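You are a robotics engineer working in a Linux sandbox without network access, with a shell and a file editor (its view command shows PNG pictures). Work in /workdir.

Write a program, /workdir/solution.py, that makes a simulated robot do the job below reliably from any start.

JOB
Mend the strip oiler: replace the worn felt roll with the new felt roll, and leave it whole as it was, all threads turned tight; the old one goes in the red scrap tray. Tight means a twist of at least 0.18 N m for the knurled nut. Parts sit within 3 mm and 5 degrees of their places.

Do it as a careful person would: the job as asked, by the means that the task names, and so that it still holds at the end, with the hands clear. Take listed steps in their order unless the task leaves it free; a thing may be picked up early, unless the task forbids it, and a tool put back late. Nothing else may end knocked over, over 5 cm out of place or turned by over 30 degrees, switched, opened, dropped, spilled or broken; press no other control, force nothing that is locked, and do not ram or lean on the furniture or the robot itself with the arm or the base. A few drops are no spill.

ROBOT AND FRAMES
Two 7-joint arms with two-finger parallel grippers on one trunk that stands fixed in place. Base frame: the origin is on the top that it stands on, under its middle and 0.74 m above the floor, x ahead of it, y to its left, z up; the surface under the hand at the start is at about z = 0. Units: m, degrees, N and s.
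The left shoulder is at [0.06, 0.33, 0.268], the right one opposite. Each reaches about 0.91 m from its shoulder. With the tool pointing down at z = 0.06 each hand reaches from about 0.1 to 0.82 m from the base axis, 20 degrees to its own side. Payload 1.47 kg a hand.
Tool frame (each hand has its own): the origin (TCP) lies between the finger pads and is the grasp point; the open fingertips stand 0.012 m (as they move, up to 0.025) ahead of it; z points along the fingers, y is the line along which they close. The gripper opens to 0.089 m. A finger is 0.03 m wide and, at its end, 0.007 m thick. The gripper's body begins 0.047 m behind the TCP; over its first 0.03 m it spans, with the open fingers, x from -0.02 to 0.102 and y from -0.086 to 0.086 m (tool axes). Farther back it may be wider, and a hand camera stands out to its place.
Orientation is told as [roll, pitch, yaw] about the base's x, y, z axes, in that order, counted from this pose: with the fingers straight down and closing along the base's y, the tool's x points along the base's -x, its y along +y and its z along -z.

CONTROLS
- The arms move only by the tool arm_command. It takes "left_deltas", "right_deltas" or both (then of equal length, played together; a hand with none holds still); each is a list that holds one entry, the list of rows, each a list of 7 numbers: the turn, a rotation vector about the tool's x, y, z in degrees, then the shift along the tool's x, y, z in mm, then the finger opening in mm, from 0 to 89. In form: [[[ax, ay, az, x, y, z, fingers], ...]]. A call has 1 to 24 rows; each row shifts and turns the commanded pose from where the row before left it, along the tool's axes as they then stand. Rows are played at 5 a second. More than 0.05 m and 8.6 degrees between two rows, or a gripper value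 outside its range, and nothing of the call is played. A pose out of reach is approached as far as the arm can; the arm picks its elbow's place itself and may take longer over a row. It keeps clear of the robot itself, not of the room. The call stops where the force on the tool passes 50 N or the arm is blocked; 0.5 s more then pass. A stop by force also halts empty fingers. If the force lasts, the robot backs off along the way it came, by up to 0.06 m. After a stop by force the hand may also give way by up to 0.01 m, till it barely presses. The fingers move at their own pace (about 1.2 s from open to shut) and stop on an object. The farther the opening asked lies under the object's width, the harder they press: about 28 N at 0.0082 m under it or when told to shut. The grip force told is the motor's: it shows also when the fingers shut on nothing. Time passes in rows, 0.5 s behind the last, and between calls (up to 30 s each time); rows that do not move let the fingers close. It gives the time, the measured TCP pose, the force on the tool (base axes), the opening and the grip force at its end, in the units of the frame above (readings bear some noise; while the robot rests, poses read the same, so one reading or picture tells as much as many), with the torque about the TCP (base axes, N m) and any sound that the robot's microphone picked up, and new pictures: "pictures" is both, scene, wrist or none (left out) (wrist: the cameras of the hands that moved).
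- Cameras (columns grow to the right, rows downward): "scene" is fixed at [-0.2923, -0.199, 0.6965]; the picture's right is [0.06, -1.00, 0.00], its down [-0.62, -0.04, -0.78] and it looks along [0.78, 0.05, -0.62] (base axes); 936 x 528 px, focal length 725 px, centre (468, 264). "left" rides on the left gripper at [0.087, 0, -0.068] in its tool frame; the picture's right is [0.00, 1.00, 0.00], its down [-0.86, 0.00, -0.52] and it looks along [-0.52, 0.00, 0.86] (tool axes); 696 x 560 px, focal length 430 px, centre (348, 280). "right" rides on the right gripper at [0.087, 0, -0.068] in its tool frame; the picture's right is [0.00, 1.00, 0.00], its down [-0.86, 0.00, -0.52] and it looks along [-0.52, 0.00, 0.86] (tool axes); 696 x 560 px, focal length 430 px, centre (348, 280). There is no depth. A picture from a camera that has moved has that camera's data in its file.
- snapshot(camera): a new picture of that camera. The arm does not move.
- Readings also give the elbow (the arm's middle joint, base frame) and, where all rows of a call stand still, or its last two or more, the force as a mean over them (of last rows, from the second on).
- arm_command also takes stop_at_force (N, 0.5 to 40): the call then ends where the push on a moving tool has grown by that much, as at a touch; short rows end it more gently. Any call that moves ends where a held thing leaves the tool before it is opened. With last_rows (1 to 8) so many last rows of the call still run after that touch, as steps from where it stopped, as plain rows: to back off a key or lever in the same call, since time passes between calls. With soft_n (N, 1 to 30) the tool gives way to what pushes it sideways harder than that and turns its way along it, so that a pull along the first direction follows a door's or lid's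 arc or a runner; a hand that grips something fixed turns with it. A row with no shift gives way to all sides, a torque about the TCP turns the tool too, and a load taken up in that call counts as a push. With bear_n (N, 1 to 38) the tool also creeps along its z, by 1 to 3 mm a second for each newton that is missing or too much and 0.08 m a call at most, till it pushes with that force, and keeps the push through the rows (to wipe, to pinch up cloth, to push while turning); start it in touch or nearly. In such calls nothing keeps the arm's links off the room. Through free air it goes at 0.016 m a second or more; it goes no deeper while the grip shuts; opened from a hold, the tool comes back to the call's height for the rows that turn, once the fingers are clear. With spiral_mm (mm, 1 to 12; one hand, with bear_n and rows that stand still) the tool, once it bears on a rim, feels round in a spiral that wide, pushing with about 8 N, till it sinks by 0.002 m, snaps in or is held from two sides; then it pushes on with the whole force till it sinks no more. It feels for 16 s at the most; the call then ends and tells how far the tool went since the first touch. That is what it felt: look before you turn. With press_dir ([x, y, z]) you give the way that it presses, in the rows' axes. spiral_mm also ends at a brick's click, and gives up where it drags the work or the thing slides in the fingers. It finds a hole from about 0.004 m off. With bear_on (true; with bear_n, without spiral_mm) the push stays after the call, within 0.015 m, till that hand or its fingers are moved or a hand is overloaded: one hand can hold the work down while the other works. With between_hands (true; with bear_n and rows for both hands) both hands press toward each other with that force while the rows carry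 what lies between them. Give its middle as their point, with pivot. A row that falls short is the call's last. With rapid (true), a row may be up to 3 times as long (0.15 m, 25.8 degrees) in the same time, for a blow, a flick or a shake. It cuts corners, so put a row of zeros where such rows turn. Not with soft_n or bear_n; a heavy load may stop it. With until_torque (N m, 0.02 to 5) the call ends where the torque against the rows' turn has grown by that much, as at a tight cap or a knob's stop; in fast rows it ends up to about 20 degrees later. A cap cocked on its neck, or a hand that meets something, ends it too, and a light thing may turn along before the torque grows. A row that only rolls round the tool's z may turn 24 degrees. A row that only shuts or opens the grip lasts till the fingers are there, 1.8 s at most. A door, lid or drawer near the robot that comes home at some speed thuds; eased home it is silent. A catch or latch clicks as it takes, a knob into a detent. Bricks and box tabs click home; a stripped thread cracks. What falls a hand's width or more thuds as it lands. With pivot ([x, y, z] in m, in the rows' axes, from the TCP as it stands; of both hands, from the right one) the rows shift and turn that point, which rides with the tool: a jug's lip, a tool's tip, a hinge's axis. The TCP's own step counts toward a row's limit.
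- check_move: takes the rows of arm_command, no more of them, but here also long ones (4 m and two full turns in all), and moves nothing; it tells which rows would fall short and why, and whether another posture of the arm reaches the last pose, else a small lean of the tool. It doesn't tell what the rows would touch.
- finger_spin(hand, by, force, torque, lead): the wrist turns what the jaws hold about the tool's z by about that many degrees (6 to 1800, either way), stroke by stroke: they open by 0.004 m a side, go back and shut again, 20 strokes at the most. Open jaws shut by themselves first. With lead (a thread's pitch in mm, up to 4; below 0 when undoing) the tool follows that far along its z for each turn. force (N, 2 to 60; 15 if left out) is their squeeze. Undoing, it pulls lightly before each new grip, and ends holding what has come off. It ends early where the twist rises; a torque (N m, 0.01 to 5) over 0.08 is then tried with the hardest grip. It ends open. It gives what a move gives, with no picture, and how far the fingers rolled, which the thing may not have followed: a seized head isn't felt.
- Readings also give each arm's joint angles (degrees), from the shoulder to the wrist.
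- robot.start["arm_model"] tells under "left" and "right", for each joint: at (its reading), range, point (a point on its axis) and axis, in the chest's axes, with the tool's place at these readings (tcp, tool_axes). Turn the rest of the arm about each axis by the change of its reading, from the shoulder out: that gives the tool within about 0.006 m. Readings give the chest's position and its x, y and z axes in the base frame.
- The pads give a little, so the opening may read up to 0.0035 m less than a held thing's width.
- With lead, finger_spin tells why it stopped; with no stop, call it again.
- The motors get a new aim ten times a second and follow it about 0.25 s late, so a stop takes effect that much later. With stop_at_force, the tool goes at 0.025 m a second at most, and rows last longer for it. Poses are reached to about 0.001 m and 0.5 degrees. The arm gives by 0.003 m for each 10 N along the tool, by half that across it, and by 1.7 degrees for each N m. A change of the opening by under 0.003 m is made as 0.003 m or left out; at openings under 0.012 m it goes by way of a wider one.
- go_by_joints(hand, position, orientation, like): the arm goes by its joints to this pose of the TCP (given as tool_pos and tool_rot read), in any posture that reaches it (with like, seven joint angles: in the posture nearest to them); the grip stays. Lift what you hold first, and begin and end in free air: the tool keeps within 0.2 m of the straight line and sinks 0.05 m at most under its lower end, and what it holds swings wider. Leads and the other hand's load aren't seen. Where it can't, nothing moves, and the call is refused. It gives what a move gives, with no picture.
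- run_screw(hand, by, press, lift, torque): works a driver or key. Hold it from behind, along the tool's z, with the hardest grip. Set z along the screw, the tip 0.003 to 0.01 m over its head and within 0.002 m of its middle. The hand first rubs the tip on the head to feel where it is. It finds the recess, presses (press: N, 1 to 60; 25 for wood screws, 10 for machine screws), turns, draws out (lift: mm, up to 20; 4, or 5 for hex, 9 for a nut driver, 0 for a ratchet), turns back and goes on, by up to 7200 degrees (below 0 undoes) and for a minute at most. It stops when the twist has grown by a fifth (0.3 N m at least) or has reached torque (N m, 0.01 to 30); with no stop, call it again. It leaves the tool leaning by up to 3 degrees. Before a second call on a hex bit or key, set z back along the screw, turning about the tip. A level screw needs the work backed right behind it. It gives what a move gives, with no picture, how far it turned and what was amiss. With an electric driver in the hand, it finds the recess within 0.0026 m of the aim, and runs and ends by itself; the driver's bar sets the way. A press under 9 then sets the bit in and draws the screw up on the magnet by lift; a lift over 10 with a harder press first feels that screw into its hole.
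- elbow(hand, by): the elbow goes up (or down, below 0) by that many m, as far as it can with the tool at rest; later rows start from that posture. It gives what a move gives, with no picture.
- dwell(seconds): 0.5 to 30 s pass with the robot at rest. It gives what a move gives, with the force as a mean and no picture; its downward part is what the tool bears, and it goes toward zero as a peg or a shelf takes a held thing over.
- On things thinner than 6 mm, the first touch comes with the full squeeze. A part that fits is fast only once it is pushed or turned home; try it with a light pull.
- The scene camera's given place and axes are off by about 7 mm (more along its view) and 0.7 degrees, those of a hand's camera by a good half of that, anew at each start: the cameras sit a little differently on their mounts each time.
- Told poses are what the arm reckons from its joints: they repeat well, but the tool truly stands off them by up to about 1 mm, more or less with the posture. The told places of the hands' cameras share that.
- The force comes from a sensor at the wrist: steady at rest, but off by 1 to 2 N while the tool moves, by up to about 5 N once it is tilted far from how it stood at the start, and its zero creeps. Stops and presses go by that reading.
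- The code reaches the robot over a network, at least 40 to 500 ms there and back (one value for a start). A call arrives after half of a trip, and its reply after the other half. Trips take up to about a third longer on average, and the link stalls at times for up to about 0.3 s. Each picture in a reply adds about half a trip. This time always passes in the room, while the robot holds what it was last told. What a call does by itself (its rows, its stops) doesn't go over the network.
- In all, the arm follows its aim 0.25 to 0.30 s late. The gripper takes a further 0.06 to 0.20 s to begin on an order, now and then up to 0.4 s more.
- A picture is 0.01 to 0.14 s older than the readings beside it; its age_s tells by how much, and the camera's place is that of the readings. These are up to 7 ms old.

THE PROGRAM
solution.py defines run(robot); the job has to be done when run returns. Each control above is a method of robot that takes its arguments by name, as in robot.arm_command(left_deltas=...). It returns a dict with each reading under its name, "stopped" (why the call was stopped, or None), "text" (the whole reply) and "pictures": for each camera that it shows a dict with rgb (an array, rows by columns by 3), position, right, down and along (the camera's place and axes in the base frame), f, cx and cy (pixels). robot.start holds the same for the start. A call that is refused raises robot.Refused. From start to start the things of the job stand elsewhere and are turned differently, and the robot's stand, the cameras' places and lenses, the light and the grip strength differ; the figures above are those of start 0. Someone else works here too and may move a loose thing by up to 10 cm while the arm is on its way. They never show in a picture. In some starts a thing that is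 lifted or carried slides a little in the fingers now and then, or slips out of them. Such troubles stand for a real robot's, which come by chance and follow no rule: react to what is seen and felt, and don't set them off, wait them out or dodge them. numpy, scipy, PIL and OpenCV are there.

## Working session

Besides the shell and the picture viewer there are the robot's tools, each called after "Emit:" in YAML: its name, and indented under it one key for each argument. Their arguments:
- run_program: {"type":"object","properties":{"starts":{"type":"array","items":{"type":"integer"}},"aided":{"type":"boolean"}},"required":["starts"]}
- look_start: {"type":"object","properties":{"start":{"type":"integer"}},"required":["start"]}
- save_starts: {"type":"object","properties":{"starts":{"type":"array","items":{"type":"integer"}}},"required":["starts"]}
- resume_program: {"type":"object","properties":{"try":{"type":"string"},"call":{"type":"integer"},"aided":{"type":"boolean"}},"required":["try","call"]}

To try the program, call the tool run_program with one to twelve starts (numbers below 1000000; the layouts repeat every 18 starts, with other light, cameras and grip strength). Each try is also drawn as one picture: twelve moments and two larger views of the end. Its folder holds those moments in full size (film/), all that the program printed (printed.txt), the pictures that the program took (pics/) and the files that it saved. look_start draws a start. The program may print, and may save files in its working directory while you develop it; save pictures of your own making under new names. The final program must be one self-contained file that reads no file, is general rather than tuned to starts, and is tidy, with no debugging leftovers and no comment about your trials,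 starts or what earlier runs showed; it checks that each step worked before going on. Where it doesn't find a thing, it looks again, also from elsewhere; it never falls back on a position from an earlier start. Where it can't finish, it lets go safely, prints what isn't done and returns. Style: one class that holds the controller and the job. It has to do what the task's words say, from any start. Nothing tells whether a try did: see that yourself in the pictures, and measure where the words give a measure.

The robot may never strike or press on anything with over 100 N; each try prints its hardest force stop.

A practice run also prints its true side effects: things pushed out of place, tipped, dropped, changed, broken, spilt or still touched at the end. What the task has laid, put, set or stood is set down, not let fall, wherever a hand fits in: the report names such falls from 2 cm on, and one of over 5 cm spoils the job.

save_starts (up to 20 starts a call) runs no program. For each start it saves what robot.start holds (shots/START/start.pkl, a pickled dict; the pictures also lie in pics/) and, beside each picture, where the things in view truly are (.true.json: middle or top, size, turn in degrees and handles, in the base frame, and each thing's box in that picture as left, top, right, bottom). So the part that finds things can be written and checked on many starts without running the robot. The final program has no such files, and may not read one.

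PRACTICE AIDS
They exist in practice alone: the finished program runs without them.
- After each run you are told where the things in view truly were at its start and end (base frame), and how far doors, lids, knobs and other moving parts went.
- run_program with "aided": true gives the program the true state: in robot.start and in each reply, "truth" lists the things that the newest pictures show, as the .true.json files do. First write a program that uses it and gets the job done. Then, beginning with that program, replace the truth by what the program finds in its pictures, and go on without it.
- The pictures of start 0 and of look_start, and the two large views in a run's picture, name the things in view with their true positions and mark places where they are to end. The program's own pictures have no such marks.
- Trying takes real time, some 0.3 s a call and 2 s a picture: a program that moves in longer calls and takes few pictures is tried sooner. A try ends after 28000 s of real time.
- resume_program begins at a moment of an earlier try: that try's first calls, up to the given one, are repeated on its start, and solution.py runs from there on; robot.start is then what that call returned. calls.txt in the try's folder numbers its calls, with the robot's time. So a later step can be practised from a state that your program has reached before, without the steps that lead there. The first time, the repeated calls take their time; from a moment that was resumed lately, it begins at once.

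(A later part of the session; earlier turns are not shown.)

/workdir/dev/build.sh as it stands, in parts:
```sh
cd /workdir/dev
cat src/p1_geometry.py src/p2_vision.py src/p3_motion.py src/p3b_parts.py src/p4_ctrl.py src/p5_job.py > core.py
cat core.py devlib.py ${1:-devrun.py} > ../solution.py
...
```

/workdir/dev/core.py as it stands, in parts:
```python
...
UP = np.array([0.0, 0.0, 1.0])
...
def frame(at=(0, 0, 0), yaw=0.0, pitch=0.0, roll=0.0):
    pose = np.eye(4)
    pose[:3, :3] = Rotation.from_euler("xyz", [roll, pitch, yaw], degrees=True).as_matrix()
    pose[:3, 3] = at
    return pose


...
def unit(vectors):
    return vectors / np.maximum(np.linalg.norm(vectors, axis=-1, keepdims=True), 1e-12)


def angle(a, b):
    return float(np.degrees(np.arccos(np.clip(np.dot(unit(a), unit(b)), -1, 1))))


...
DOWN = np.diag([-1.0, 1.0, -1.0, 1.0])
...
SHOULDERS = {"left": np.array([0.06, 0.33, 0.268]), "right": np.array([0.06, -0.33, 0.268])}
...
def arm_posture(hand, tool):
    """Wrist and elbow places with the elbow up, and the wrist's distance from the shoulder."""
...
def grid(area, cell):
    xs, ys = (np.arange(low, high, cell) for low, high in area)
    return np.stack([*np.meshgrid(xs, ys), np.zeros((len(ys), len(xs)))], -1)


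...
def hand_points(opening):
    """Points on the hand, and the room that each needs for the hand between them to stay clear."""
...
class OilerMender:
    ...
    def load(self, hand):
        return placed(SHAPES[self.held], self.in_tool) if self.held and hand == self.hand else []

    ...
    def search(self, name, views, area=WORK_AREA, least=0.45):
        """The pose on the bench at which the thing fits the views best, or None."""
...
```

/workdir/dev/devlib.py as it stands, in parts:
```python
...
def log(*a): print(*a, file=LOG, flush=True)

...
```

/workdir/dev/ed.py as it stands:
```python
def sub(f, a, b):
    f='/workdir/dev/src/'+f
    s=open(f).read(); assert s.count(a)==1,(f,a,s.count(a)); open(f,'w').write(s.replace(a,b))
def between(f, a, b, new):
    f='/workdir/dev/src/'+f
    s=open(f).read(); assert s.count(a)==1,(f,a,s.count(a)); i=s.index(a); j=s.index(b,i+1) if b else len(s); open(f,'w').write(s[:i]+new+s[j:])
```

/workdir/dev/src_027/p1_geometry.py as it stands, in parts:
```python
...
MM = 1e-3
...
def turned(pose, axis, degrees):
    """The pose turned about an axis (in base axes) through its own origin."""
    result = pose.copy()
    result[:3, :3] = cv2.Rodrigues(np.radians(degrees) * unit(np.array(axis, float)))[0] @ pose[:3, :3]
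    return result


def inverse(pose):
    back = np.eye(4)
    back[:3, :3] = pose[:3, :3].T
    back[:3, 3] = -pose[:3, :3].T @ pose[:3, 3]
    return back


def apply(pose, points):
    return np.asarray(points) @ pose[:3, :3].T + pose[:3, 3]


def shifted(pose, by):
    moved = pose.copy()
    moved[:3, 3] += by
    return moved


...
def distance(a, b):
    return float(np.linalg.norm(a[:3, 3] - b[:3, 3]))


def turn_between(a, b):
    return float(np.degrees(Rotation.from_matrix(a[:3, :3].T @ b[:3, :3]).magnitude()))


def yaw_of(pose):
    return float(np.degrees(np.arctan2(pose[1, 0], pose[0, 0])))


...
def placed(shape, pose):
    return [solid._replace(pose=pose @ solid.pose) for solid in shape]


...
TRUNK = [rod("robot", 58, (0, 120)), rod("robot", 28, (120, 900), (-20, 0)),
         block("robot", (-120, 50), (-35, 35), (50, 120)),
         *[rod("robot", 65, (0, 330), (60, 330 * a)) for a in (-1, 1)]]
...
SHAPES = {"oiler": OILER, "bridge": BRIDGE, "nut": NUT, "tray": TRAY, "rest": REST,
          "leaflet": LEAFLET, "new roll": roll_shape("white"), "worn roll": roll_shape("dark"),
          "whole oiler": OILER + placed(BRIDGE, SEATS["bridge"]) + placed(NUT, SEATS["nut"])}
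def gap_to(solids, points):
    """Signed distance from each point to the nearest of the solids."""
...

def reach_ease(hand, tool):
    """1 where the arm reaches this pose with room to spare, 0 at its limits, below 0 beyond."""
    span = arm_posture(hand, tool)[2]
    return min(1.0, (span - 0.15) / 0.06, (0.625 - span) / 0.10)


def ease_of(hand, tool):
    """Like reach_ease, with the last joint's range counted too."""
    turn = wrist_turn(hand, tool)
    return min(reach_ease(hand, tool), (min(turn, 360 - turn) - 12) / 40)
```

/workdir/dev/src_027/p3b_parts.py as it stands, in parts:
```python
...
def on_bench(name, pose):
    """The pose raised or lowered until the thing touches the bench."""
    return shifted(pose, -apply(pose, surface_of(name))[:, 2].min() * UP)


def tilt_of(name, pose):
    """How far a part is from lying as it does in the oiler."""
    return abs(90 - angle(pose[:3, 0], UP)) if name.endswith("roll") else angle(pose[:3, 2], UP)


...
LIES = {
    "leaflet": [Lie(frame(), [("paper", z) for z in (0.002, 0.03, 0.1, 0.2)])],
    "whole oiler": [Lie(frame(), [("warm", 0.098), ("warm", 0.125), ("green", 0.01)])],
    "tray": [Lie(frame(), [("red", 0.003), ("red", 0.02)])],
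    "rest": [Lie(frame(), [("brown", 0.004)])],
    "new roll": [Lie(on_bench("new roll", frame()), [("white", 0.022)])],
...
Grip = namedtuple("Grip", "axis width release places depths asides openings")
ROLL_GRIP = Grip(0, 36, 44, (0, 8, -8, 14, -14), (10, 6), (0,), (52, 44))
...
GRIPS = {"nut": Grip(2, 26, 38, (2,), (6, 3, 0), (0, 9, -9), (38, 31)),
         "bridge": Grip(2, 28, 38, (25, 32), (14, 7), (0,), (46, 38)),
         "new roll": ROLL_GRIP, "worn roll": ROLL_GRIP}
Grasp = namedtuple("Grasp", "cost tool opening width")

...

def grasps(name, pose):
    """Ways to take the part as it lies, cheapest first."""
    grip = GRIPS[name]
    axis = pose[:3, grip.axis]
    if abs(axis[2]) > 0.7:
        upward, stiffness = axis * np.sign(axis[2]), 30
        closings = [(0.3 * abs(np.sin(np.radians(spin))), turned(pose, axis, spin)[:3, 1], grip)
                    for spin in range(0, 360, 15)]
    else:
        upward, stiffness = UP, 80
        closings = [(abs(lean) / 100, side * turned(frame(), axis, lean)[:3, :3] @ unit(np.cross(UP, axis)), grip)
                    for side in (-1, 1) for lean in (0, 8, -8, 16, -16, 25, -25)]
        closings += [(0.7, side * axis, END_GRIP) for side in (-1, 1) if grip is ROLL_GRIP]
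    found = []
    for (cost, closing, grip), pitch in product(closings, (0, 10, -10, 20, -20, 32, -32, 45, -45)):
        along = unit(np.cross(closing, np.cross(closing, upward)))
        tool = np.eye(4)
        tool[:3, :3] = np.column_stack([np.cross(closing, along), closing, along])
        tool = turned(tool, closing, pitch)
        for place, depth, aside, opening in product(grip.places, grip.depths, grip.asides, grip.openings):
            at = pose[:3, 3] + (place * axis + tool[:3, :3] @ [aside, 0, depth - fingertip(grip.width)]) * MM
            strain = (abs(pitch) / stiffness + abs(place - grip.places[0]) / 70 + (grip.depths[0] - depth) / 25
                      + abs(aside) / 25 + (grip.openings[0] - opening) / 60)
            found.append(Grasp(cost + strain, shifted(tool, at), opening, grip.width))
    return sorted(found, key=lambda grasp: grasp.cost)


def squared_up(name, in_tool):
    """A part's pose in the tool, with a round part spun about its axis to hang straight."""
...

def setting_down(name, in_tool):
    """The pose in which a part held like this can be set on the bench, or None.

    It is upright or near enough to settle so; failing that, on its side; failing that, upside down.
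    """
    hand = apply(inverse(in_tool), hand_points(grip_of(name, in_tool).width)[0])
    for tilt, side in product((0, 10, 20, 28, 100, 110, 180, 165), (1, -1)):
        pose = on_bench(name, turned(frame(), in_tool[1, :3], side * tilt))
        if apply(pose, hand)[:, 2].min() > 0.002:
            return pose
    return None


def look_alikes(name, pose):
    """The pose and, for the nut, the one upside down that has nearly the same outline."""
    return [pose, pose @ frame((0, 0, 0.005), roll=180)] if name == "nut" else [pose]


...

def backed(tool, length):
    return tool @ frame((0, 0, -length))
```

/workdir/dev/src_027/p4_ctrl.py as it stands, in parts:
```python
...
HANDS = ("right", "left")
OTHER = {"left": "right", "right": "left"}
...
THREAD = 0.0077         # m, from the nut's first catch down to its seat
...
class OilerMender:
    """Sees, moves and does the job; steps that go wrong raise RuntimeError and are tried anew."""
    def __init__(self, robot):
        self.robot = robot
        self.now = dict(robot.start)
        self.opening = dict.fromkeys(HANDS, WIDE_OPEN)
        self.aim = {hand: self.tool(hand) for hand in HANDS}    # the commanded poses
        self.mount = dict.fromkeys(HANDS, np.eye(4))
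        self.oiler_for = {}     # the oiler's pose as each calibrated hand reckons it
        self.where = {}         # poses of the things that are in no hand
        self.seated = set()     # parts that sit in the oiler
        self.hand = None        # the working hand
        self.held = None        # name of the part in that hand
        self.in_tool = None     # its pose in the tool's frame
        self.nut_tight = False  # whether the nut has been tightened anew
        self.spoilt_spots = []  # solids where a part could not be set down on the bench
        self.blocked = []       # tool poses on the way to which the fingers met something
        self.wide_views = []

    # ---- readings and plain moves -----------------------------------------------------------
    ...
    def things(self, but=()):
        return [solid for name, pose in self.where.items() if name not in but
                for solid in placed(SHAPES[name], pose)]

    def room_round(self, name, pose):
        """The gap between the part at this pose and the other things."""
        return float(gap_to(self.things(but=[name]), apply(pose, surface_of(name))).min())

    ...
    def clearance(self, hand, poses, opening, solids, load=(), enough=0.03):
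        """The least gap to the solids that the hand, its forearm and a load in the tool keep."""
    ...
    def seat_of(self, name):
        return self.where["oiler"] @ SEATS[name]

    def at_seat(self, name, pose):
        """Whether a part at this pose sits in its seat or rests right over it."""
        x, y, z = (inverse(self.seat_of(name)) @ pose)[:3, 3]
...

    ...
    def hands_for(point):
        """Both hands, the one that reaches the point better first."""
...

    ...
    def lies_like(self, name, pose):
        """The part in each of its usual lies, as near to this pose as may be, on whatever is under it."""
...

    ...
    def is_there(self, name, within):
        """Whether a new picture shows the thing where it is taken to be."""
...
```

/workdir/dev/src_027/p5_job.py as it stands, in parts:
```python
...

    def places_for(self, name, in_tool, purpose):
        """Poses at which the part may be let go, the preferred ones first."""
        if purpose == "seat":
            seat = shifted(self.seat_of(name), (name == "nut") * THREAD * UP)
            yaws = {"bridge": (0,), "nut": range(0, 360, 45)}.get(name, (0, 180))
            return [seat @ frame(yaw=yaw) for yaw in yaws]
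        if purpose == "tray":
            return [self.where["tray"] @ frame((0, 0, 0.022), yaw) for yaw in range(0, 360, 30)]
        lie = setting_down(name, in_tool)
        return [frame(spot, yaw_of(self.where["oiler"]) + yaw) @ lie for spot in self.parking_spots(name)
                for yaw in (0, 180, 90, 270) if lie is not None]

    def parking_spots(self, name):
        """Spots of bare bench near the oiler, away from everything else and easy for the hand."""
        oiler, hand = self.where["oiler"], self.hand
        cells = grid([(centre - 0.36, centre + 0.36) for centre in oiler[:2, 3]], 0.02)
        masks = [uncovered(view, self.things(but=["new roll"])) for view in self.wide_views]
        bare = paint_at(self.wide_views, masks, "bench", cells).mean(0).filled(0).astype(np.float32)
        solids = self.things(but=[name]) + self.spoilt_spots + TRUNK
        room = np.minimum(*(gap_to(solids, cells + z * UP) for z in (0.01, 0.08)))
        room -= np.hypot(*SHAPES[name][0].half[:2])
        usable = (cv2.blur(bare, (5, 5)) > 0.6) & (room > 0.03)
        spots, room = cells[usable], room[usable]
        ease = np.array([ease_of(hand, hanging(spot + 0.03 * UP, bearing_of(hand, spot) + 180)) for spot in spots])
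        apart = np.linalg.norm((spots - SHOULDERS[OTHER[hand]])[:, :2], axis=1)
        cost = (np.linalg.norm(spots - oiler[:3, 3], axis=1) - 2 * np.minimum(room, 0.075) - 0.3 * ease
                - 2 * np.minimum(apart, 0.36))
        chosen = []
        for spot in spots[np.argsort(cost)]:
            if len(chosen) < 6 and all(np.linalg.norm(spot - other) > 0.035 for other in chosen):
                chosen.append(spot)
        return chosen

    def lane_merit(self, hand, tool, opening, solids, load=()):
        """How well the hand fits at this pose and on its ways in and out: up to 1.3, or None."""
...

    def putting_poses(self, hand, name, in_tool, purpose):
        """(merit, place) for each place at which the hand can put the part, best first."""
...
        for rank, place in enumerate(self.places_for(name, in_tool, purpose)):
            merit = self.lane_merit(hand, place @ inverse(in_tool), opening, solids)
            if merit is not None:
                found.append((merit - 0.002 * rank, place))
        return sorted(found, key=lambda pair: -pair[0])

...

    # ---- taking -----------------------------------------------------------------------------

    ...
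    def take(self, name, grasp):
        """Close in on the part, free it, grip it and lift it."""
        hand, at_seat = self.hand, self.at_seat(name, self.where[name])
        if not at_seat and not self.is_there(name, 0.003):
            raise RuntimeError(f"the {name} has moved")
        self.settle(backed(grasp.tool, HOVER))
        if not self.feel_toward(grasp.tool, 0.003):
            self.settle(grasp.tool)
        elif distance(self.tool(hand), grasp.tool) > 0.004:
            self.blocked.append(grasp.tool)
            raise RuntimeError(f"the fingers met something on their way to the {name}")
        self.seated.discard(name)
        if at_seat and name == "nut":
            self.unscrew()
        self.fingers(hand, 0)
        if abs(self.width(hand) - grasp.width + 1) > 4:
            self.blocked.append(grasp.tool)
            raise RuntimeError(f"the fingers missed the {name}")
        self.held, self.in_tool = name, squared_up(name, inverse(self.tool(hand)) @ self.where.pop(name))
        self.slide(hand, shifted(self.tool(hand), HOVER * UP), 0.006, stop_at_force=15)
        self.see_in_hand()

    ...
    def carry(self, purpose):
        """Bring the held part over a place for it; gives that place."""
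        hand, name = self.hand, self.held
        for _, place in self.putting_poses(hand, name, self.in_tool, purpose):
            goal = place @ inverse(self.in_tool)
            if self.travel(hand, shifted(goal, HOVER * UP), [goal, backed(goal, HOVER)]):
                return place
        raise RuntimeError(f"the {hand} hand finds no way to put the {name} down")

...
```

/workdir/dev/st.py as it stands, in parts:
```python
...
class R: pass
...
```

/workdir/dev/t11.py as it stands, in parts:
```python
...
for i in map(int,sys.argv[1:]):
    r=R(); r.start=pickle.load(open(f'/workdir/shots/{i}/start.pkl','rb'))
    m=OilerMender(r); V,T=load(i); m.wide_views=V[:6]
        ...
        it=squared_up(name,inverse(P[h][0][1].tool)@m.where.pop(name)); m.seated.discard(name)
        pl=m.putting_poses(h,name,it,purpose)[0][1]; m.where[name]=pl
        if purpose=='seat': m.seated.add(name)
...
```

```bash
cd /workdir/dev; grep -l "hardest press" ../runs/*/log.txt; sed -n '/STAGED DROP nut/,$p' ../runs/027_start2/log.txt | grep -vE "^      fit|view|taking_poses|is_there|is_done" | sed -E "s/ F \[[^]]*\] M \[[^]]*\]//; s/hardest press of base, trunk or arm so far/HP/" | cut -c1-210 | head -90
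```

```text
../runs/023_start21/log.txt
../runs/027_start2/log.txt
!! STAGED DROP nut 3 12 [555. 257. 134.]
   .370 t806.2 arm_co l n1  [0.5554, 0.2569, 0.1546] [-0.1, 0.0, 167.6] w 0.034 0.2 q [-12, 11, 22, 117, -5, 53, 0]  {'heard': 'thud'}
   .371 t807.5 dwell r n {'seconds': 0.6} [0.3862, -0.482, 0.4102] [-0.3, 0.1, 122.5] w 0.0888 0.0 q [-42, -22, 13, 108, 5, 93, 28]  
   .372 t809.1 arm_co l n1  [0.5553, 0.2568, 0.1545] [-0.1, 0.0, 167.6] w 0.0 23.2 q [-12, 11, 22, 117, -5, 53, 0]  
!! the nut slipped out of the fingers
   .373 t810.7 arm_co l n1  [0.5553, 0.2568, 0.1544] [-0.1, 0.0, 167.6] w 0.038 0.1 q [-12, 11, 22, 117, -5, 53, 0]  
   .374 t812.5 arm_co l n5  [0.555, 0.2569, 0.1991] [-0.1, 0.0, 167.6] w 0.038 0.0 q [-13, 8, 22, 113, -4, 60, -1]  
>> move nut seat 2
>> locate nut
   .376 t815.9 arm_co l n12  [0.5492, 0.2139, 0.1987] [-0.1, 0.0, 88.3] w 0.038 0.2 q [-14, 9, 28, 112, -5, 60, -75]  
   .377 t817.0 arm_co l n1  [0.5492, 0.2098, 0.1988] [-0.1, 0.0, 81.6] w 0.038 0.0 q [-14, 9, 29, 112, -5, 60, -81]  
   .378 t818.7 arm_co l n1  [0.5484, 0.21, 0.1754] [-0.1, 0.1, 81.6] w 0.038 0.1 q [-13, 10, 29, 115, -6, 56, -80]  
   .379 t821.2 arm_co l n1  [0.5484, 0.21, 0.1755] [-0.1, 0.1, 81.6] w 0.0888 0.1 q [-13, 10, 29, 115, -6, 56, -80]  
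   .382 t825.0 arm_co l n12  [0.5984, 0.247, 0.1749] [0.1, -0.2, 164.9] w 0.0888 0.1 q [-9, 18, 20, 104, -7, 59, -2]  
   .383 t826.0 arm_co l n1  [0.6027, 0.2501, 0.1755] [0.1, -0.1, 171.5] w 0.0888 0.1 q [-8, 19, 19, 103, -7, 60, 4]  
   .386 t829.8 arm_co l n12  [0.5663, 0.3, 0.1757] [0.2, -0.1, -105.4] w 0.0888 0.0 q [-4, 10, 8, 114, -1, 56, 79]  
   .387 t830.8 arm_co l n1  [0.5623, 0.3044, 0.175] [0.2, -0.1, -98.5] w 0.0888 0.0 q [-4, 9, 7, 115, -1, 56, 85]  
   .390 t835.6 arm_co l n8  [0.5417, 0.3735, 0.1748] [0.0, -0.1, -49.1] w 0.0888 0.0 q [-5, 6, 0, 119, 0, 55, 126]  
   .393 t839.4 arm_co l n12  [0.6004, 0.372, 0.1749] [0.1, 0.0, -127.6] w 0.0888 0.0 q [-10, 16, 6, 105, -2, 58, 49]  
   .394 t840.3 arm_co l n1  [0.6053, 0.3708, 0.1748] [0.1, 0.1, -134.2] w 0.0888 0.1 q [-10, 17, 7, 104, -2, 59, 43]  
   .397 t844.1 arm_co l n12  [0.6063, 0.3098, 0.1745] [-0.1, -0.2, 142.7] w 0.0888 0.0 q [-17, 18, 21, 104, -8, 59, -30]  
   .398 t845.1 arm_co l n1  [0.6064, 0.3046, 0.1745] [-0.1, -0.2, 136.2] w 0.0888 0.0 q [-17, 19, 22, 103, -8, 60, -36]  
   .401 t849.0 arm_co l n12  [0.5476, 0.3005, 0.1742] [0.0, 0.2, 57.1] w 0.0888 0.0 q [-26, 8, 31, 118, -5, 56, -116]  
   .402 t850.1 arm_co l n1  [0.5424, 0.3009, 0.1752] [0.0, 0.2, 51.0] w 0.0888 0.1 q [-27, 7, 31, 119, -4, 55, -123]  
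   LOCATED nut err [-0.6  0.2 -0.3] tilt 90 90
   PLAN left [(0.49, 0.48), (0.47, 0.36)] 7.8 s
   PLAN right [] 1.8 s
   .404 t864.4 arm_co l n1  [0.5425, 0.3006, 0.1751] [0.0, 0.2, 51.0] w 0.0384 0.0 q [-27, 7, 31, 119, -4, 56, -122]  
   .406 t866.2 arm_co l n4  [0.5707, 0.3259, 0.1754] [0.3, -0.2, 78.1] w 0.0384 0.1 q [-25, 12, 27, 112, -7, 57, -96]  
   .407 t867.9 arm_co l n4  [0.5697, 0.3268, 0.0792] [-0.3, 0.2, 78.0] w 0.0384 0.0 q [-26, 21, 27, 118, -14, 43, -92]  
>> take nut
   .409 t872.0 arm_co l n15 {'stop_at_force': 4.0} [0.5698, 0.3268, 0.034] [-0.3, 0.2, 78.0] w 0.0384 0.0 q [-24, 27, 24, 119, -18, 37, -89]  
   .410 t873.0 arm_co l n1  [0.57, 0.3266, 0.0342] [0.3, -0.2, 78.0] w 0.0384 0.1 q [-23, 27, 24, 118, -18, 38, -89]  
   .411 t874.4 arm_co l n1  [0.57, 0.3266, 0.0343] [0.3, -0.2, 78.0] w 0.026 28.0 q [-23, 27, 24, 118, -18, 38, -89]  
   .412 t877.0 arm_co l n8 {'stop_at_force': 15} [0.5699, 0.3263, 0.0794] [0.3, -0.2, 78.0] w 0.026 27.7 q [-25, 22, 27, 118, -14, 44, -92]  
>> see_in_hand
      HELD nut true-model in tool [-0.   0.3 -0.2] tilt 90 model tilt 90.0
>> put bench
   .415 t879.1 arm_co l n1  [0.5699, 0.327, 0.0999] [0.3, -0.2, 78.0] w 0.026 28.0 q [-26, 19, 28, 117, -12, 46, -93]  
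   .416 t880.9 arm_co l n5  [0.5486, 0.2925, 0.0996] [0.3, 17.6, 106.5] w 0.026 28.2 q [-33, 14, 32, 127, 16, 37, -87]  
   .417 t882.7 arm_co l n5  [0.5267, 0.2568, 0.0995] [0.0, 34.3, 134.9] w 0.026 28.2 q [-38, 6, 45, 142, 70, 17, -104]  
   .418 t885.2 arm_co l n5  [0.5058, 0.2229, 0.1006] [0.4, 52.5, 163.5] w 0.026 27.6 q [-57, 61, 79, 158, 32, -65, -69]  
   .419 t887.1 elbow l n {'by': 0.3} [0.5053, 0.2218, 0.1002] [0.3, 52.4, 163.8] w 0.026 27.7 q [-23, 21, 36, 162, 4, -52, -15]  
   .420 t888.9 arm_co l n5  [0.4839, 0.1887, 0.0998] [-0.6, 69.6, -168.6] w 0.026 27.6 q [13, 46, 32, 146, 51, -92, -9]  
   .421 t890.4 elbow l n {'by': 0.3} [0.484, 0.189, 0.0998] [-0.6, 69.6, -168.6] w 0.026 28.2 q [42, 39, 5, 149, 57, -76, 5]  
   .422 t891.4 arm_co l n1  [0.4836, 0.187, 0.073] [-0.3, 70.2, -168.3] w 0.026 28.4 q [43, 45, 4, 147, 56, -79, 8]  
   .423 t892.4 elbow l n {'by': 0.3} [0.4837, 0.187, 0.0727] [-0.3, 70.1, -168.4] w 0.026 28.1 q [43, 45, 4, 147, 56, -79, 8]  
>> see_in_hand
      HELD nut true-model in tool [ 0.7  0.7 -0.4] tilt 20 model tilt 19.7
>> lower bench
   .425 t893.9 arm_co l n1  [0.4836, 0.1883, 0.0728] [-0.4, 70.1, -168.4] w 0.026 27.7 q [43, 45, 4, 147, 55, -79, 9]  
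   .426 t899.3 arm_co l n24 {'stop_at_force': 4.0} [0.4831, 0.1878, 0.0276] [0.1, 69.7, -168.0] w 0.026 27.6 q [43, 55, 3, 142, 54, -81, 13] stopped in row 24 (left hand): the arm was blocked (hand on something
   HEIGHT nut bench True -0.3
      TRUTH knurled nut [0.494, 0.189, 0.008] 146.0 0
   .427 t900.7 arm_co l n1  [0.4831, 0.1879, 0.0277] [0.1, 69.7, -168.0] w 0.038 0.0 q [43, 55, 3, 142, 54, -81, 13]  {'the left wrist leant on something, up to 8 N': '', 'HP': '56 N', 'stops so far': 1}
   .428 t902.4 arm_co l n5  [0.4416, 0.1793, 0.0435] [0.1, 69.7, -168.0] w 0.038 0.2 q [53, 51, 2, 148, 62, -80, 18]  {'HP': '56 N', 'stops so far': 1}
>> locate nut
   .431 t904.9 arm_co l n5  [0.4411, 0.1794, 0.1742] [0.0, 69.6, -168.1] w 0.038 0.1 q [54, 20, 4, 157, 71, -70, -4]  {'HP': '56 N', 'stops so far': 1}
   .432 t906.0 elbow l n {'by': 0.3} [0.4411, 0.1794, 0.1742] [0.1, 69.7, -168.0] w 0.038 0.0 q [54, 20, 4, 157, 71, -70, -4]  {'HP': '56 N', 'stops so far': 1}
   .433 t907.7 arm_co l n5  [0.4675, 0.1992, 0.1747] [0.2, 44.9, -146.3] w 0.038 0.1 q [43, 15, 5, 127, 116, -52, -50]  {'HP': '56 N', 'stops so far': 1}
   .434 t908.8 elbow l n {'by': 0.3} [0.4675, 0.1996, 0.1747] [0.1, 44.9, -146.3] w 0.038 0.1 q [43, 15, 5, 127, 116, -52, -50]  {'HP': '56 N', 'stops so far': 1}
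   .435 t910.7 arm_co l n5  [0.4945, 0.22, 0.1745] [0.2, 19.7, -125.0] w 0.038 0.0 q [21, 24, 8, 98, 153, -59, -83]  {'HP': '56 N', 'stops so far': 1}
   .436 t911.8 elbow l n {'by': 0.3} [0.4942, 0.22, 0.1744] [0.2, 19.7, -125.0] w 0.038 0.0 q [21, 24, 8, 98, 153, -59, -83]  {'HP': '56 N', 'stops so far': 1}
   .437 t913.5 arm_co l n4  [0.5133, 0.2376, 0.1749] [-0.2, 0.4, -107.4] w 0.038 0.1 q [0, 32, 18, 84, 170, -66, -88]  {'HP': '56 N', 'stops so far': 1}
   .438 t914.6 elbow l n {'by': 0.3} [0.5131, 0.2375, 0.1748] [-0.2, 0.4, -107.5] w 0.038 0.0 q [0, 32, 18, 84, 170, -66, -88]  {'HP': '56 N', 'stops so far': 1}
   .439 t916.4 arm_co l n1  [0.5131, 0.2374, 0.1747] [-0.2, 0.4, -107.5] w 0.0888 0.1 q [0, 32, 18, 84, 170, -66, -88]  {'HP': '56 N', 'stops so far': 1}
   .442 t920.2 arm_co l n12  [0.5431, 0.1818, 0.1741] [0.1, -0.1, 169.8] w 0.0888 0.1 q [-6, 48, 46, 69, 147, -76, -152]  {'HP': '56 N', 'stops so far': 1}
   .443 t921.5 elbow l n {'by': 0.3} [0.5431, 0.1821, 0.1743] [0.0, -0.1, 169.9] w 0.0888 0.1 q [-1, 45, 36, 68, 155, -74, -157]  {'HP': '56 N', 'stops so far': 1}
   .444 t922.4 arm_co l n1  [0.5452, 0.1773, 0.1754] [0.1, 0.0, 162.5] w 0.0888 0.0 q [-1, 46, 38, 67, 153, -75, -163]  {'HP': '56 N', 'stops so far': 1}
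   .445 t923.6 elbow l n {'by': 0.3} [0.5452, 0.1773, 0.175] [0.1, 0.0, 162.6] w 0.0888 0.0 q [3, 44, 28, 66, 160, -74, -167]  {'HP': '56 N', 'stops so far': 1}
   check left hand would fall short: row 7, 8, 9, 10, 11, 12, 13 (row 7: joint 6, 7 at its end (1 is at the shoulder); short by 0.003 m and 6.0 degrees; another posture of the arm reaches the last pose)
   .448 t927.7 arm_co r n12  [0.1643, -0.717, 0.4098] [-0.4, 0.1, 72.8] w 0.0888 0.0 q [-61, -13, -12, 101, -2, 92, 35]  {'HP': '56 N', 'stops so far': 1}
   check left hand would fall short: row 7, 8, 9, 10, 11, 12, 13 (row 7: joint 6, 7 at its end (1 is at the shoulder); short by 0.003 m and 6.0 degrees; another posture of the arm reaches the last pose)
   check left hand would fall short: row 7, 8, 9, 10 (row 7: joint 6, 7 at its end (1 is at the shoulder); short by 0.004 m and 7.0 degrees; another posture of the arm reaches the last pose)
   check left hand would fall short: row 7, 8, 9, 10, 11, 12, 13, 14, 15, 16 (row 7: joint 6, 7 at its end (1 is at the shoulder); short by 0.002 m and 5.0 degrees; another posture of the arm reaches the last 
   check left hand would fall short: row 8 (row 8: joint 6, 7 at its end (1 is at the shoulder); short by 0.004 m and 6.0 degrees; another posture of the arm reaches the last pose)
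   check left hand would fall short: row 7, 8, 9, 10, 11, 12, 13, 14, 15, 16, 17, 18, 19 (row 7: joint 6, 7 at its end (1 is at the shoulder); short by 0.002 m and 6.0 degrees; another posture of the arm reach
   check left hand would fall short: row 9, 10, 11, 12, 13, 14, 15 (row 9: joint 6, 7 at its end (1 is at the shoulder); short by 0.005 m and 6.0 degrees; another posture of the arm reaches the last pose)
   check left hand would fall short: row 8, 9, 10, 11, 12 (row 8: joint 6, 7 at its end (1 is at the shoulder); short by 0.003 m and 4.0 degrees; another posture of the arm reaches the last pose)
   check left hand would fall short: row 9, 10, 11, 12, 13, 14, 15, 16, 17, 18 (row 9: joint 6, 7 at its end (1 is at the shoulder); short by 0.004 m and 6.0 degrees; another posture of the arm reaches the las
   check left hand would fall short: row 9, 10 (row 9: joint 6, 7 at its end (1 is at the shoulder); short by 0.005 m and 5.0 degrees; another posture of the arm reaches the last pose)
   check left hand would fall short: row 9, 10, 11, 12, 13, 14, 15, 16, 17, 18, 19, 20, 21 (row 9: joint 6, 7 at its end (1 is at the shoulder); short by 0.004 m and 6.0 degrees; another posture of the arm rea
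   check left hand would fall short: row 9, 10, 11, 12, 13, 14, 15, 16 (row 9: joint 6, 7 at its end (1 is at the shoulder); short by 0.007 m and 7.0 degrees; another posture of the arm reaches the last pose)
   check left hand would fall short: row 8, 9, 10, 11, 12, 13 (row 8: joint 6, 7 at its end (1 is at the shoulder); short by 0.004 m and 4.0 degrees; another posture of the arm reaches the last pose)
   check left hand would fall short: row 9, 10, 11, 12, 13, 14, 15, 16, 17, 18, 19 (row 9: joint 6, 7 at its end (1 is at the shoulder); short by 0.005 m and 6.0 degrees; another posture of the arm reaches the
   check left hand would fall short: row 8, 9, 10, 11 (row 8: joint 6, 7 at its end (1 is at the shoulder); short by 0.007 m and 5.0 degrees; another posture of the arm reaches the last pose)
   check left hand would fall short: row 9, 10, 11, 12, 13, 14, 15, 16, 17, 18, 19, 20, 21, 22 (row 9: joint 6, 7 at its end (1 is at the shoulder); short by 0.004 m and 6.0 degrees; another posture of the arm
   check left hand would fall short: row 8, 9, 10, 11, 12, 13, 14, 15, 16, 17 (row 8: joint 6, 7 at its end (1 is at the shoulder); short by 0.009 m and 7.0 degrees; another posture of the arm reaches the last
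   check left hand would fall short: row 7, 8, 9, 10, 11, 12, 13, 14 (row 7: joint 6, 7 at its end (1 is at the shoulder); short by 0.011 m and 7.0 degrees; another posture of the arm reaches the last pose)
   check left hand would fall short: row 8, 9, 10, 11, 12, 13, 14, 15, 16, 17, 18, 19, 20 (row 8: joint 6, 7 at its end (1 is at the shoulder); short by 0.003 m and 4.0 degrees; another posture of the arm reac
```

```bash
cd /workdir/dev; cat > t27.py <<'EOF'
exec(open('st.py').read())
S=pickle.load(open('/workdir/shots/0/start.pkl','rb')); M=S['arm_model']
import json
print(json.dumps(M['left'],default=lambda x:np.round(x,3).tolist())[:1500])
D=[]
for f in glob.glob('/workdir/runs/02[3-7]*/log.txt'):
    for l in open(f):
        m=re.search(r'arm_co ([lr]) n\d+ +(?:\{.*?\})? *(\[[^]]*\]) (\[[^]]*\]) F .* q (\[[^]]*\])',l)
        if m:
            p,r,q=(eval(m.group(k)) for k in(2,3,4)); D.append(({'l':'left','r':'right'}[m.group(1)],frame(p,r[2],r[1],r[0])@DOWN,q,f[14:-8]))
pickle.dump(D,open('q.pkl','wb')); print(len(D))
R_=[]
for h,t,q,f in D:
    w,e,_=arm_posture(h,t); fo=unit(w-e); side=unit(np.cross(UP,(w-SHOULDERS[h])*[1,1,0])); inn=np.cross(side,fo)
    a=t[:3,2]; R_.append((np.degrees(np.arcsin(a@inn)),np.degrees(np.arctan2(a@side,a@inn)),angle(a,fo),q[4],q[5],angle(a,-UP),w[2]))
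R_=np.array(R_)
up=R_[:,5]<3; print('upright: inward pct',np.percentile(R_[up,0],[0,.1,1,5,50]).round(1),'bend-q6',np.percentile((R_[:,2]-R_[:,4])[up&(R_[:,4]>0)],[1,5,50,95,99]).round(1))
last=None
for (h,t,q,f),r in zip(D,R_):
    if r[5]>28 and t[2,3]<.045 and last!=(f,round(r[5]/5)): last=(f,round(r[5]/5)); print(f,h[0],'in %.0f q5~%.0f bend %.0f | q5 %d q6 %d | tilt %.0f wz %.3f'%tuple(r))
EOF
python3 t27.py; grep -h "leant" ../runs/023_start21/log.txt | grep -o "{.*" | head -3
```

```text
{"at": [38.13, -10.82, 1.26, 113.69, 0.21, 77.11, -140.74], "range": [[-175.0, 175.0], [-116.0, 118.0], [-175.0, 175.0], [-3.0, 181.0], [-175.0, 175.0], [-95.0, 178.0], [-175.0, 175.0]], "point": [[0.06, 0.33, 0.0], [0.06, 0.33, 0.0], [0.0167, 0.364, 0.2878], [0.0566, 0.3312, 0.2977], [0.3281, 0.1085, 0.297], [0.3281, 0.1085, 0.297], [0.387, 0.0604, 0.2]], "axis": [[0.0, 0.0, -1.0], [0.6174, 0.7867, 0.0], [0.1477, -0.1159, -0.9822], [0.6342, 0.7732, 0.0041], [-0.7544, 0.6175, 0.2227], [0.6335, 0.7737, 0.0006], [-0.0006, -0.0002, 1.0]], "slides": [false, false, false, false, false, false, false], "tcp": [0.387, 0.0604, 0.0502], "tool_axes": [[-1.0, 0.0008, -0.0006], [0.0008, 1.0, 0.0002], [0.0006, 0.0002, -1.0]]}
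12348
upright: inward pct [33.3 34.1 35.3 45.5 68.2] bend-q6 [ 0.9  7.7 12.3 13.  13.2]
025_start26 r in 17 q5~-71 bend 70 | q5 -72 q6 55 | tilt 70 wz 0.122
026_start1 l in 6 q5~-84 bend 71 | q5 96 q6 90 | tilt 70 wz 0.116
024_start18 r in 66 q5~20 bend 104 | q5 30 q6 97 | tilt 70 wz 0.155
024_start18 r in 66 q5~23 bend 93 | q5 38 q6 90 | tilt 62 wz 0.184
024_start18 r in 66 q5~19 bend 104 | q5 31 q6 99 | tilt 70 wz 0.153
023_start21 l in 13 q5~-77 bend 75 | q5 62 q6 57 | tilt 70 wz 0.115
023_start21 r in -17 q5~-110 bend 61 | q5 -109 q6 65 | tilt 62 wz 0.138
023_start19 l in 5 q5~-84 bend 56 | q5 92 q6 62 | tilt 56 wz 0.166
023_start6 r in 25 q5~63 bend 71 | q5 69 q6 64 | tilt 70 wz 0.123
025_start13 r in 50 q5~36 bend 109 | q5 14 q6 90 | tilt 73 wz 0.126
025_start13 r in 52 q5~35 bend 106 | q5 14 q6 87 | tilt 70 wz 0.141
027_start2 l in -42 q5~135 bend 69 | q5 54 q6 -81 | tilt 70 wz 0.097
{'the right wrist leant on something, up to 30 N': '', 'hardest press of base, trunk or arm so far': '43 N', 'stops so far': 1, 'stopped in row 24 (right hand)': 'the arm was blocked (forearm on something outside); the commanded pose is now the measured one'}
{'the right wrist leant on something, up to 5 N': '', 'hardest press of base, trunk or arm so far': '43 N', 'stops so far': 1}
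```

```bash
cd /workdir/dev; grep -B5 "^!! the new roll has moved" ../runs/027_start16/log.txt | grep -E "view|fit" | head -4 | cut -c1-150; k=$(grep -B5 "^!! the new roll has moved" ../runs/027_start16/log.txt | grep view | head -1 | awk '{print $NF}'); python3 v2.py "new roll" 027_start16:$((k-3)) 027_start16:$((k-2)) 027_start16:$((k-1)) 027_start16:$k; cp ../view/v1.png ../view/a.png; python3 v2.py bridge 027_start27:16 027_start27:17 027_start27:18 027_start27:19; python3 -c "
import cv2,numpy as np
a=cv2.imread('/workdir/view/a.png');b=cv2.imread('/workdir/view/v1.png');cv2.imwrite('/workdir/view/v1.png',np.vstack([a,b[:300]]))"; sed -n '/STAGED DROP new/,$p' ../runs/027_start16/log.txt | grep -E "^>> (locate|survey|calib)|^!!|LOCATED| view " | awk '{printf "%s ", $NF}' | cut -c1-700
```

```text
   .954 view 179
      fit new roll v1 sup 0.29 n141 at [ 122.8 -277.    17.9] yaw 124.7 moved [-1.5 -1.8  0. ] [ 0.   0.  -2.2]
   .1031 view 193
      fit new roll v1 sup 0.21 n139 at [ 124.1 -276.4   17.9] yaw 125.5 moved [-0.3 -0.7  0. ] [ 0.   0.  -1.4]
146.] fingers roll 34 35 36 survey 37 38 39 40 41 42 43 44 45 46 survey 47 48 49 50 51 52 53 54 55 56 seen roll 57 58 59 survey 60 61 62 63 64 65 66 67 68 69 survey 70 71 72 73 74 75 76 77 78 79 seen roll 80 81 82 survey 83 84 85 86 87 88 89 90 91 92 survey 93 94 95 96 97 98 99 100 101 102 seen roll 103 104 105 survey 106 107 108 109 110 111 112 113 114 115 survey 116 117 118 119 120 121 122 123 124 125 seen roll 126 127 128 survey 129 130 131 132 133 134 135 136 137 138 survey 139 140 141 142 143 144 145 146 147 148 seen roll 149 150 151 survey 152 153 154 155 156 157 158 159 160 161 162 163 164 165 survey 166 167 168 169 170 171 172 173 174 175 seen roll 176 177 178 45 roll 179 moved roll 
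```

View /workdir/view/v1.png

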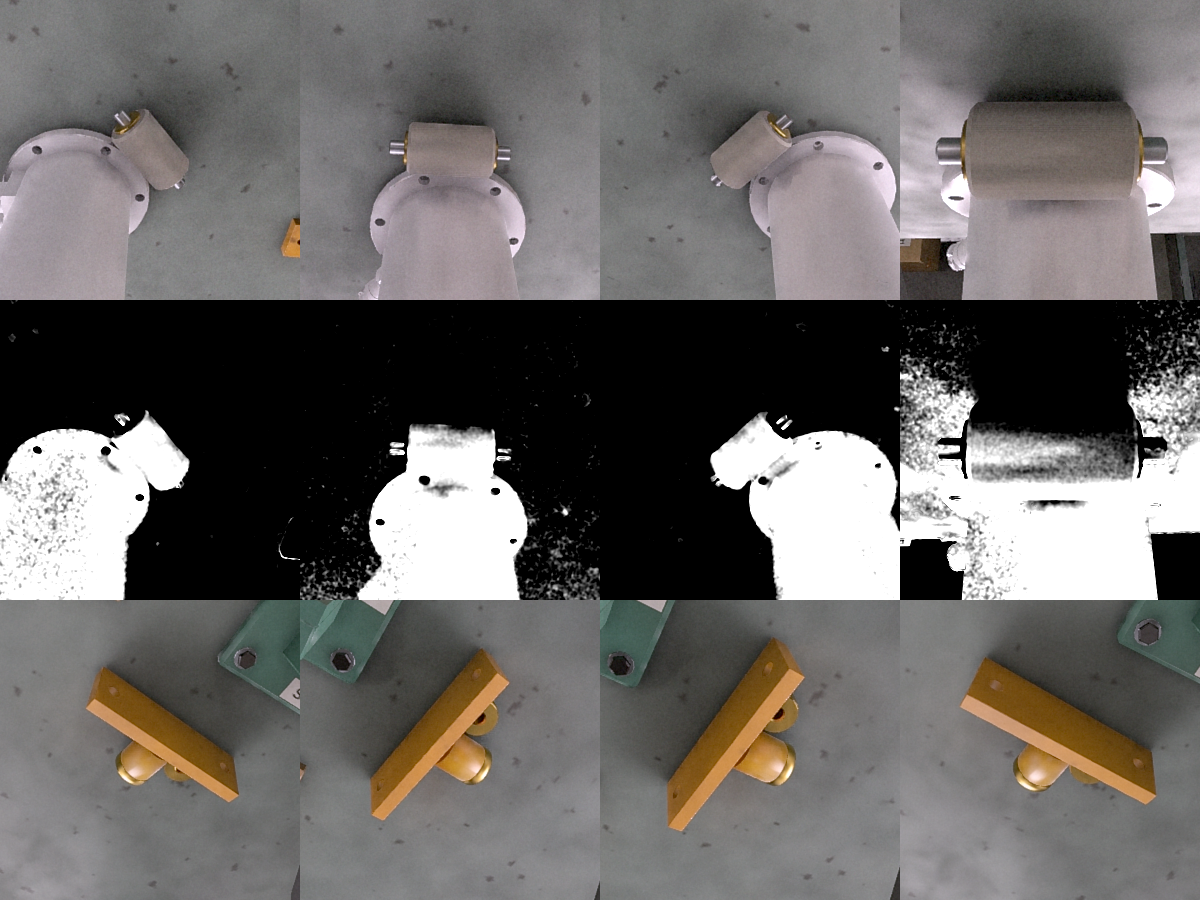

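```bash
cd /workdir/dev; cat > e6.py <<'EOF'
from ed import *
between('p1_geometry.py', 'def reach_ease(', 'def ease_of(', '''def reach_ease(hand, tool):
    """1 where the arm reaches this pose with room to spare, 0 at its limits, below 0 beyond."""
    wrist, elbow, span = arm_posture(hand, tool)
    # The hand has to stay bent down from the forearm's line, or the wrist turns over.
    under_forearm = np.cross(np.cross(UP, wrist - SHOULDERS[hand]), wrist - elbow)
    bend = 90 - angle(tool[:3, 2], under_forearm)
    return min(1.0, (span - 0.15) / 0.06, (0.625 - span) / 0.10, (bend - 15) / 18)


''')
sub('p3b_parts.py', '''END_GRIP = Grip(0, 63, 72, (0, 4, -4), (-6.5,), (0, 8, -8), (78,))       # for a roll with no room at its sides
''', '')
between('p3b_parts.py', 'Grasp = namedtuple(', 'def grasps(', '''# A lying part with no room at its sides is gripped from end to end.
ROLL_END_GRIP = Grip(0, 63, 72, (0, 4, -4), (-6.5,), (0, 8, -8), (78,))
END_GRIPS = {"bridge": Grip(2, 48, 58, (19,), (10, 4), (0, 8, -8), (60,)),
             "new roll": ROLL_END_GRIP, "worn roll": ROLL_END_GRIP}
Grasp = namedtuple("Grasp", "cost tool opening width")
TURNING_OVER = 3.0      # the cost of each quarter turn that a part still needs to stand upright


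def grip_of(name, in_tool):
    """The grip that holds a part at this pose in the tool."""
    return END_GRIPS[name] if abs(in_tool[1, GRIPS[name].axis]) > 0.7 else GRIPS[name]


''')
sub('p3b_parts.py', '[(0.7, side * axis, END_GRIP) for side in (-1, 1) if grip is ROLL_GRIP]', '[(0.7, side * axis, END_GRIPS[name]) for side in (-1, 1) if name in END_GRIPS]')
between('p3b_parts.py', 'def setting_down(', 'def look_alikes(', '''def ways_to_set_down(name, in_tool):
    """(cost, pose) for the lies in which a part held like this can be set on the bench, cheapest first.

    It is then upright, on its side or upside down, or near enough to settle so.
    """
    grip, found = grip_of(name, in_tool), []
    hinge = in_tool[1, :3] if grip is GRIPS[name] else (1, 0, 0)
    for tilt in (0, 10, -10, 20, -20, 28, -28, 100, -100, 110, -110, 180, 165, -165):
        pose = on_bench(name, turned(frame(), hinge, tilt))
        tool = pose @ inverse(in_tool)
        quarters = round(abs(tilt) / 90)
        if apply(tool, hand_points(grip.width)[0])[:, 2].min() > 1.5 * MM and not (quarters and name.endswith("roll")):
            strain = abs(abs(tilt) - 90 * quarters) / 60 + (angle(tool[:3, 2], -UP) / 60) ** 2
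            found.append((TURNING_OVER * quarters + strain, pose))
    return sorted(found, key=lambda pair: pair[0])


''')
between('p5_job.py', '    def places_for(', '        cells = grid([(centre', '''    def sites_for(self, hand, name, purpose):
        """Poses at which the part may be let go (on the bench: under it), the preferred ones first."""
        if purpose == "seat":
            seat = shifted(self.seat_of(name), (name == "nut") * THREAD * UP)
            yaws = {"bridge": (0,), "nut": range(0, 360, 45)}.get(name, (0, 180))
            return [seat @ frame(yaw=yaw) for yaw in yaws]
        if purpose == "tray":
            return [self.where["tray"] @ frame((0, 0, 0.022), yaw) for yaw in range(0, 360, 30)]
        return [frame(spot, yaw_of(self.where["oiler"]) + yaw) for spot in self.parking_spots(hand, name)
                for yaw in (0, 180, 90, 270, 45, 135, 225, 315)]

    def parking_spots(self, hand, name):
        """Spots of bare bench near the oiler, away from everything else and easy for the hand."""
        oiler = self.where["oiler"]
''')
between('p5_job.py', '    def putting_poses(', '    # ---- taking ---', '''    def putting_poses(self, hand, name, in_tool, purpose, sites, best_only=False):
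        """(merit, place) for the places at which the hand can put a part held like this, best first."""
        solids, opening, found = self.things(but=[name]), grip_of(name, in_tool).release, []
        lies = ways_to_set_down(name, in_tool) if purpose == "bench" else [(0.0, np.eye(4))]
        for (cost, lie), (rank, site) in product(lies, enumerate(sites)):
            if best_only and found and found[0][0] > 1 - cost:
                break
            merit = self.lane_merit(hand, site @ lie @ inverse(in_tool), opening, solids)
            if merit is not None:
                found = best_first([*found, (merit - cost - 0.001 * rank, site @ lie)])
        return found

    def taking_poses(self, hand, name, purpose):
        """(merit, grasp) for the best ways to take the part that also let the hand put it."""
        pose, solids, found = self.where[name], self.things(but=[name]), []
        sites = self.sites_for(hand, name, purpose)[:16]
        # On its way up the part may brush what it lies against, and its seat guides it.
        core = [solid._replace(half=np.maximum(solid.half - 2 * MM, 0.5 * MM)) for solid in SHAPES[name]
                if not self.at_seat(name, pose)]
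        unavoidable, puts_by_hold = TURNING_OVER * (tilt_of(name, pose) > 135), {}
        for grasp in grasps(name, pose):
            to_beat = found[4][0] if len(found) > 4 else -np.inf
            if 1.2 - grasp.cost < to_beat:
                break
            if any(distance(grasp.tool, tool) < 0.005 and turn_between(grasp.tool, tool) < 6 for tool in self.blocked):
                continue
            in_tool = squared_up(name, inverse(grasp.tool) @ pose)
            hold = tuple(in_tool.round(4).flat)
            if puts_by_hold.get(hold) == []:
                continue
            merit = self.lane_merit(hand, grasp.tool, grasp.opening, solids, placed(core, in_tool))
            if (merit is None or merit - grasp.cost < to_beat
                    or self.clearance(hand, [grasp.tool], grasp.width, solids) <= 0
                    or gap_to(placed(SHAPES[name], in_tool), hand_points(grasp.opening)[0]).min() < MM):
                continue
            if hold not in puts_by_hold:
                puts_by_hold[hold] = self.putting_poses(hand, name, in_tool, purpose, sites, best_only=True)
            if puts_by_hold[hold]:
                cost = grasp.cost + max(0.0, 1 - unavoidable - puts_by_hold[hold][0][0])
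                found = best_first([*found, (merit - cost, grasp)])
        return found

''')
sub('p5_job.py', 'in self.putting_poses(hand, name, self.in_tool, purpose):', 'in self.putting_poses(hand, name, self.in_tool, purpose, self.sites_for(hand, name, purpose)):')
sub('p3b_parts.py', 'def backed(', '''def best_first(pairs):
    return sorted(pairs, key=lambda pair: -pair[0])


def backed(''')
sub('p5_job.py', '''        hand, at_seat = self.hand, self.at_seat(name, self.where[name])
        if not at_seat and not self.is_there(name, 0.003):
            raise RuntimeError(f"the {name} has moved")
''', '''        hand, at_seat = self.hand, self.at_seat(name, self.where[name])
        confirmed = self.doubted is not None and distance(self.doubted, self.where[name]) < 0.002
        self.doubted = None
        if not (at_seat or confirmed or self.is_there(name, 0.003)):
            self.doubted = self.where[name]
            raise RuntimeError(f"the {name} seems to have moved")
''')
sub('p4_ctrl.py', '''        self.wide_views = []
''', '''        self.doubted = None     # a part's pose that the last look before taking it did not bear out
        self.wide_views = []
''')
EOF
python3 e6.py; sh build.sh; sed -i 's/pl=m.putting_poses(h,name,it,purpose)/pl=m.putting_poses(h,name,it,purpose,m.sites_for(h,name,purpose))/' t11.py
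cat > t28.py <<'EOF'
# offline: random dropped nut / bridge -> sequence of planned flips
exec(open('st.py').read())
dice=np.random.default_rng(int(sys.argv[1]))
for n in range(int(sys.argv[2])):
    i=int(dice.integers(18)); r=R(); r.start=pickle.load(open(f'/workdir/shots/{i}/start.pkl','rb'))
    m=OilerMender(r); V,T=load(i); m.wide_views=V[:6]; m.where=dict(T); h=m.hand=m.hands_for(apply(T['oiler'],[0,0,.08]))[0]
    name='nut' if dice.random()<.75 else 'bridge'
    if name=='bridge': m.where.pop('nut')
    while True:
        p=frame(T['oiler'][:3,3]+[*dice.uniform(-.2,.2,2),0],dice.uniform(0,360))@LIES[name][int(dice.integers(1,len(LIES[name])))].pose
        if m.room_round(name,p)>0 and gap_to(TRUNK,p[:3,3])>.03 and (inverse(T['leaflet'])@p)[1,3]<-.1: break
    m.where[name]=p; print(i,name,p[:2,3].round(2),f'room {m.room_round(name,p)*1e3:.0f}',end=': ')
    for k in range(4):
        t0=time.time(); P={x:m.taking_poses(x,name,'bench') for x in HANDS}; me={x:P[x][0][0] if P[x] else -99 for x in HANDS}
        if me[h]<.5 and me[OTHER[h]]>me[h]+.25: h=OTHER[h]
        if not P[h]: print('STUCK',end=''); break
        g=P[h][0][1]; it=squared_up(name,inverse(shifted(g.tool,dice.normal(0,.0005,3)))@m.where[name]); t=tilt_of(name,m.where.pop(name))
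        Q=m.putting_poses(h,name,it,'bench',m.sites_for(h,name,'bench'))
        if not Q: print('NOPUT',end=''); break
        pl=Q[0][1]; t2=tilt_of(name,pl)
        print(f'{h[0]} {t:.0f}->{t2:.0f} m{me[h]:.2f} lean {angle(g.tool[:3,2],-UP):.0f}/{angle((pl@inverse(it))[:3,2],-UP):.0f} {time.time()-t0:.0f}s',end=' | ',flush=True)
        if t2<30: break
        m.where[name]=min(m.lies_like(name,pl),key=lambda x:abs(tilt_of(name,x)-t2))
    print(flush=True)
EOF
(timeout 550 python3 t28.py 1 8 > o1.txt 2>&1 & timeout 550 python3 t28.py 2 8 > o2.txt 2>&1; wait); cat o1.txt o2.txt
```

```text
8 bridge [0.26 0.04] room 50: r 99->28 m-0.12 lean 20/51 14s | 
9 nut [0.14 0.15] room 70: l 90->28 m-1.50 lean 25/62 19s | 
5 nut [ 0.31 -0.29] room 52: r 180->110 m-1.31 lean 0/70 34s | r 90->28 m0.24 lean 32/30 21s | 
13 nut [0.18 0.11] room 0: r 180->110 m-1.62 lean 10/60 24s | r 90->28 m0.24 lean 32/30 22s | 
2 nut [0.34 0.11] room 24: l 180->110 m-0.82 lean 0/70 40s | l 90->28 m0.23 lean 32/30 26s | 
10 bridge [0.66 0.14] room 24: r 99->28 m-0.66 lean 20/51 9s | 
15 nut [0.58 0.2 ] room 44: l 90->100 m-1.63 lean 0/10 22s | l 90->28 m-0.01 lean 32/30 25s | 
2 bridge [0.65 0.21] room 40: l 99->28 m-0.35 lean 20/51 10s | 
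15 nut [0.49 0.15] room 9: l 180->110 m-1.11 lean 0/70 24s | l 90->28 m0.15 lean 32/30 21s | 
11 bridge [ 0.2  -0.24] room 84: l 99->100 m-1.97 lean 0/1 6s | l 99->28 m-0.88 lean 0/71 9s | 
8 nut [ 0.29 -0.3 ] room 106: r 90->28 m0.24 lean 32/30 20s | 
5 nut [ 0.31 -0.3 ] room 48: r 180->110 m-1.33 lean 0/70 33s | r 90->28 m0.24 lean 32/30 21s | 
3 nut [0.51 0.09] room 28: r 180->110 m-1.17 lean 0/70 42s | r 90->28 m-0.02 lean 32/30 33s | 
10 nut [0.44 0.16] room 115: l 180->110 m-0.71 lean 0/70 42s | l 90->28 m0.07 lean 32/30 28s | 
0 nut [ 0.1  -0.13] room 101: r 90->28 m-0.16 lean 32/30 24s | 
9 nut [0.25 0.1 ] room 19: l 90->28 m-0.99 lean 16/62 24s | 
```

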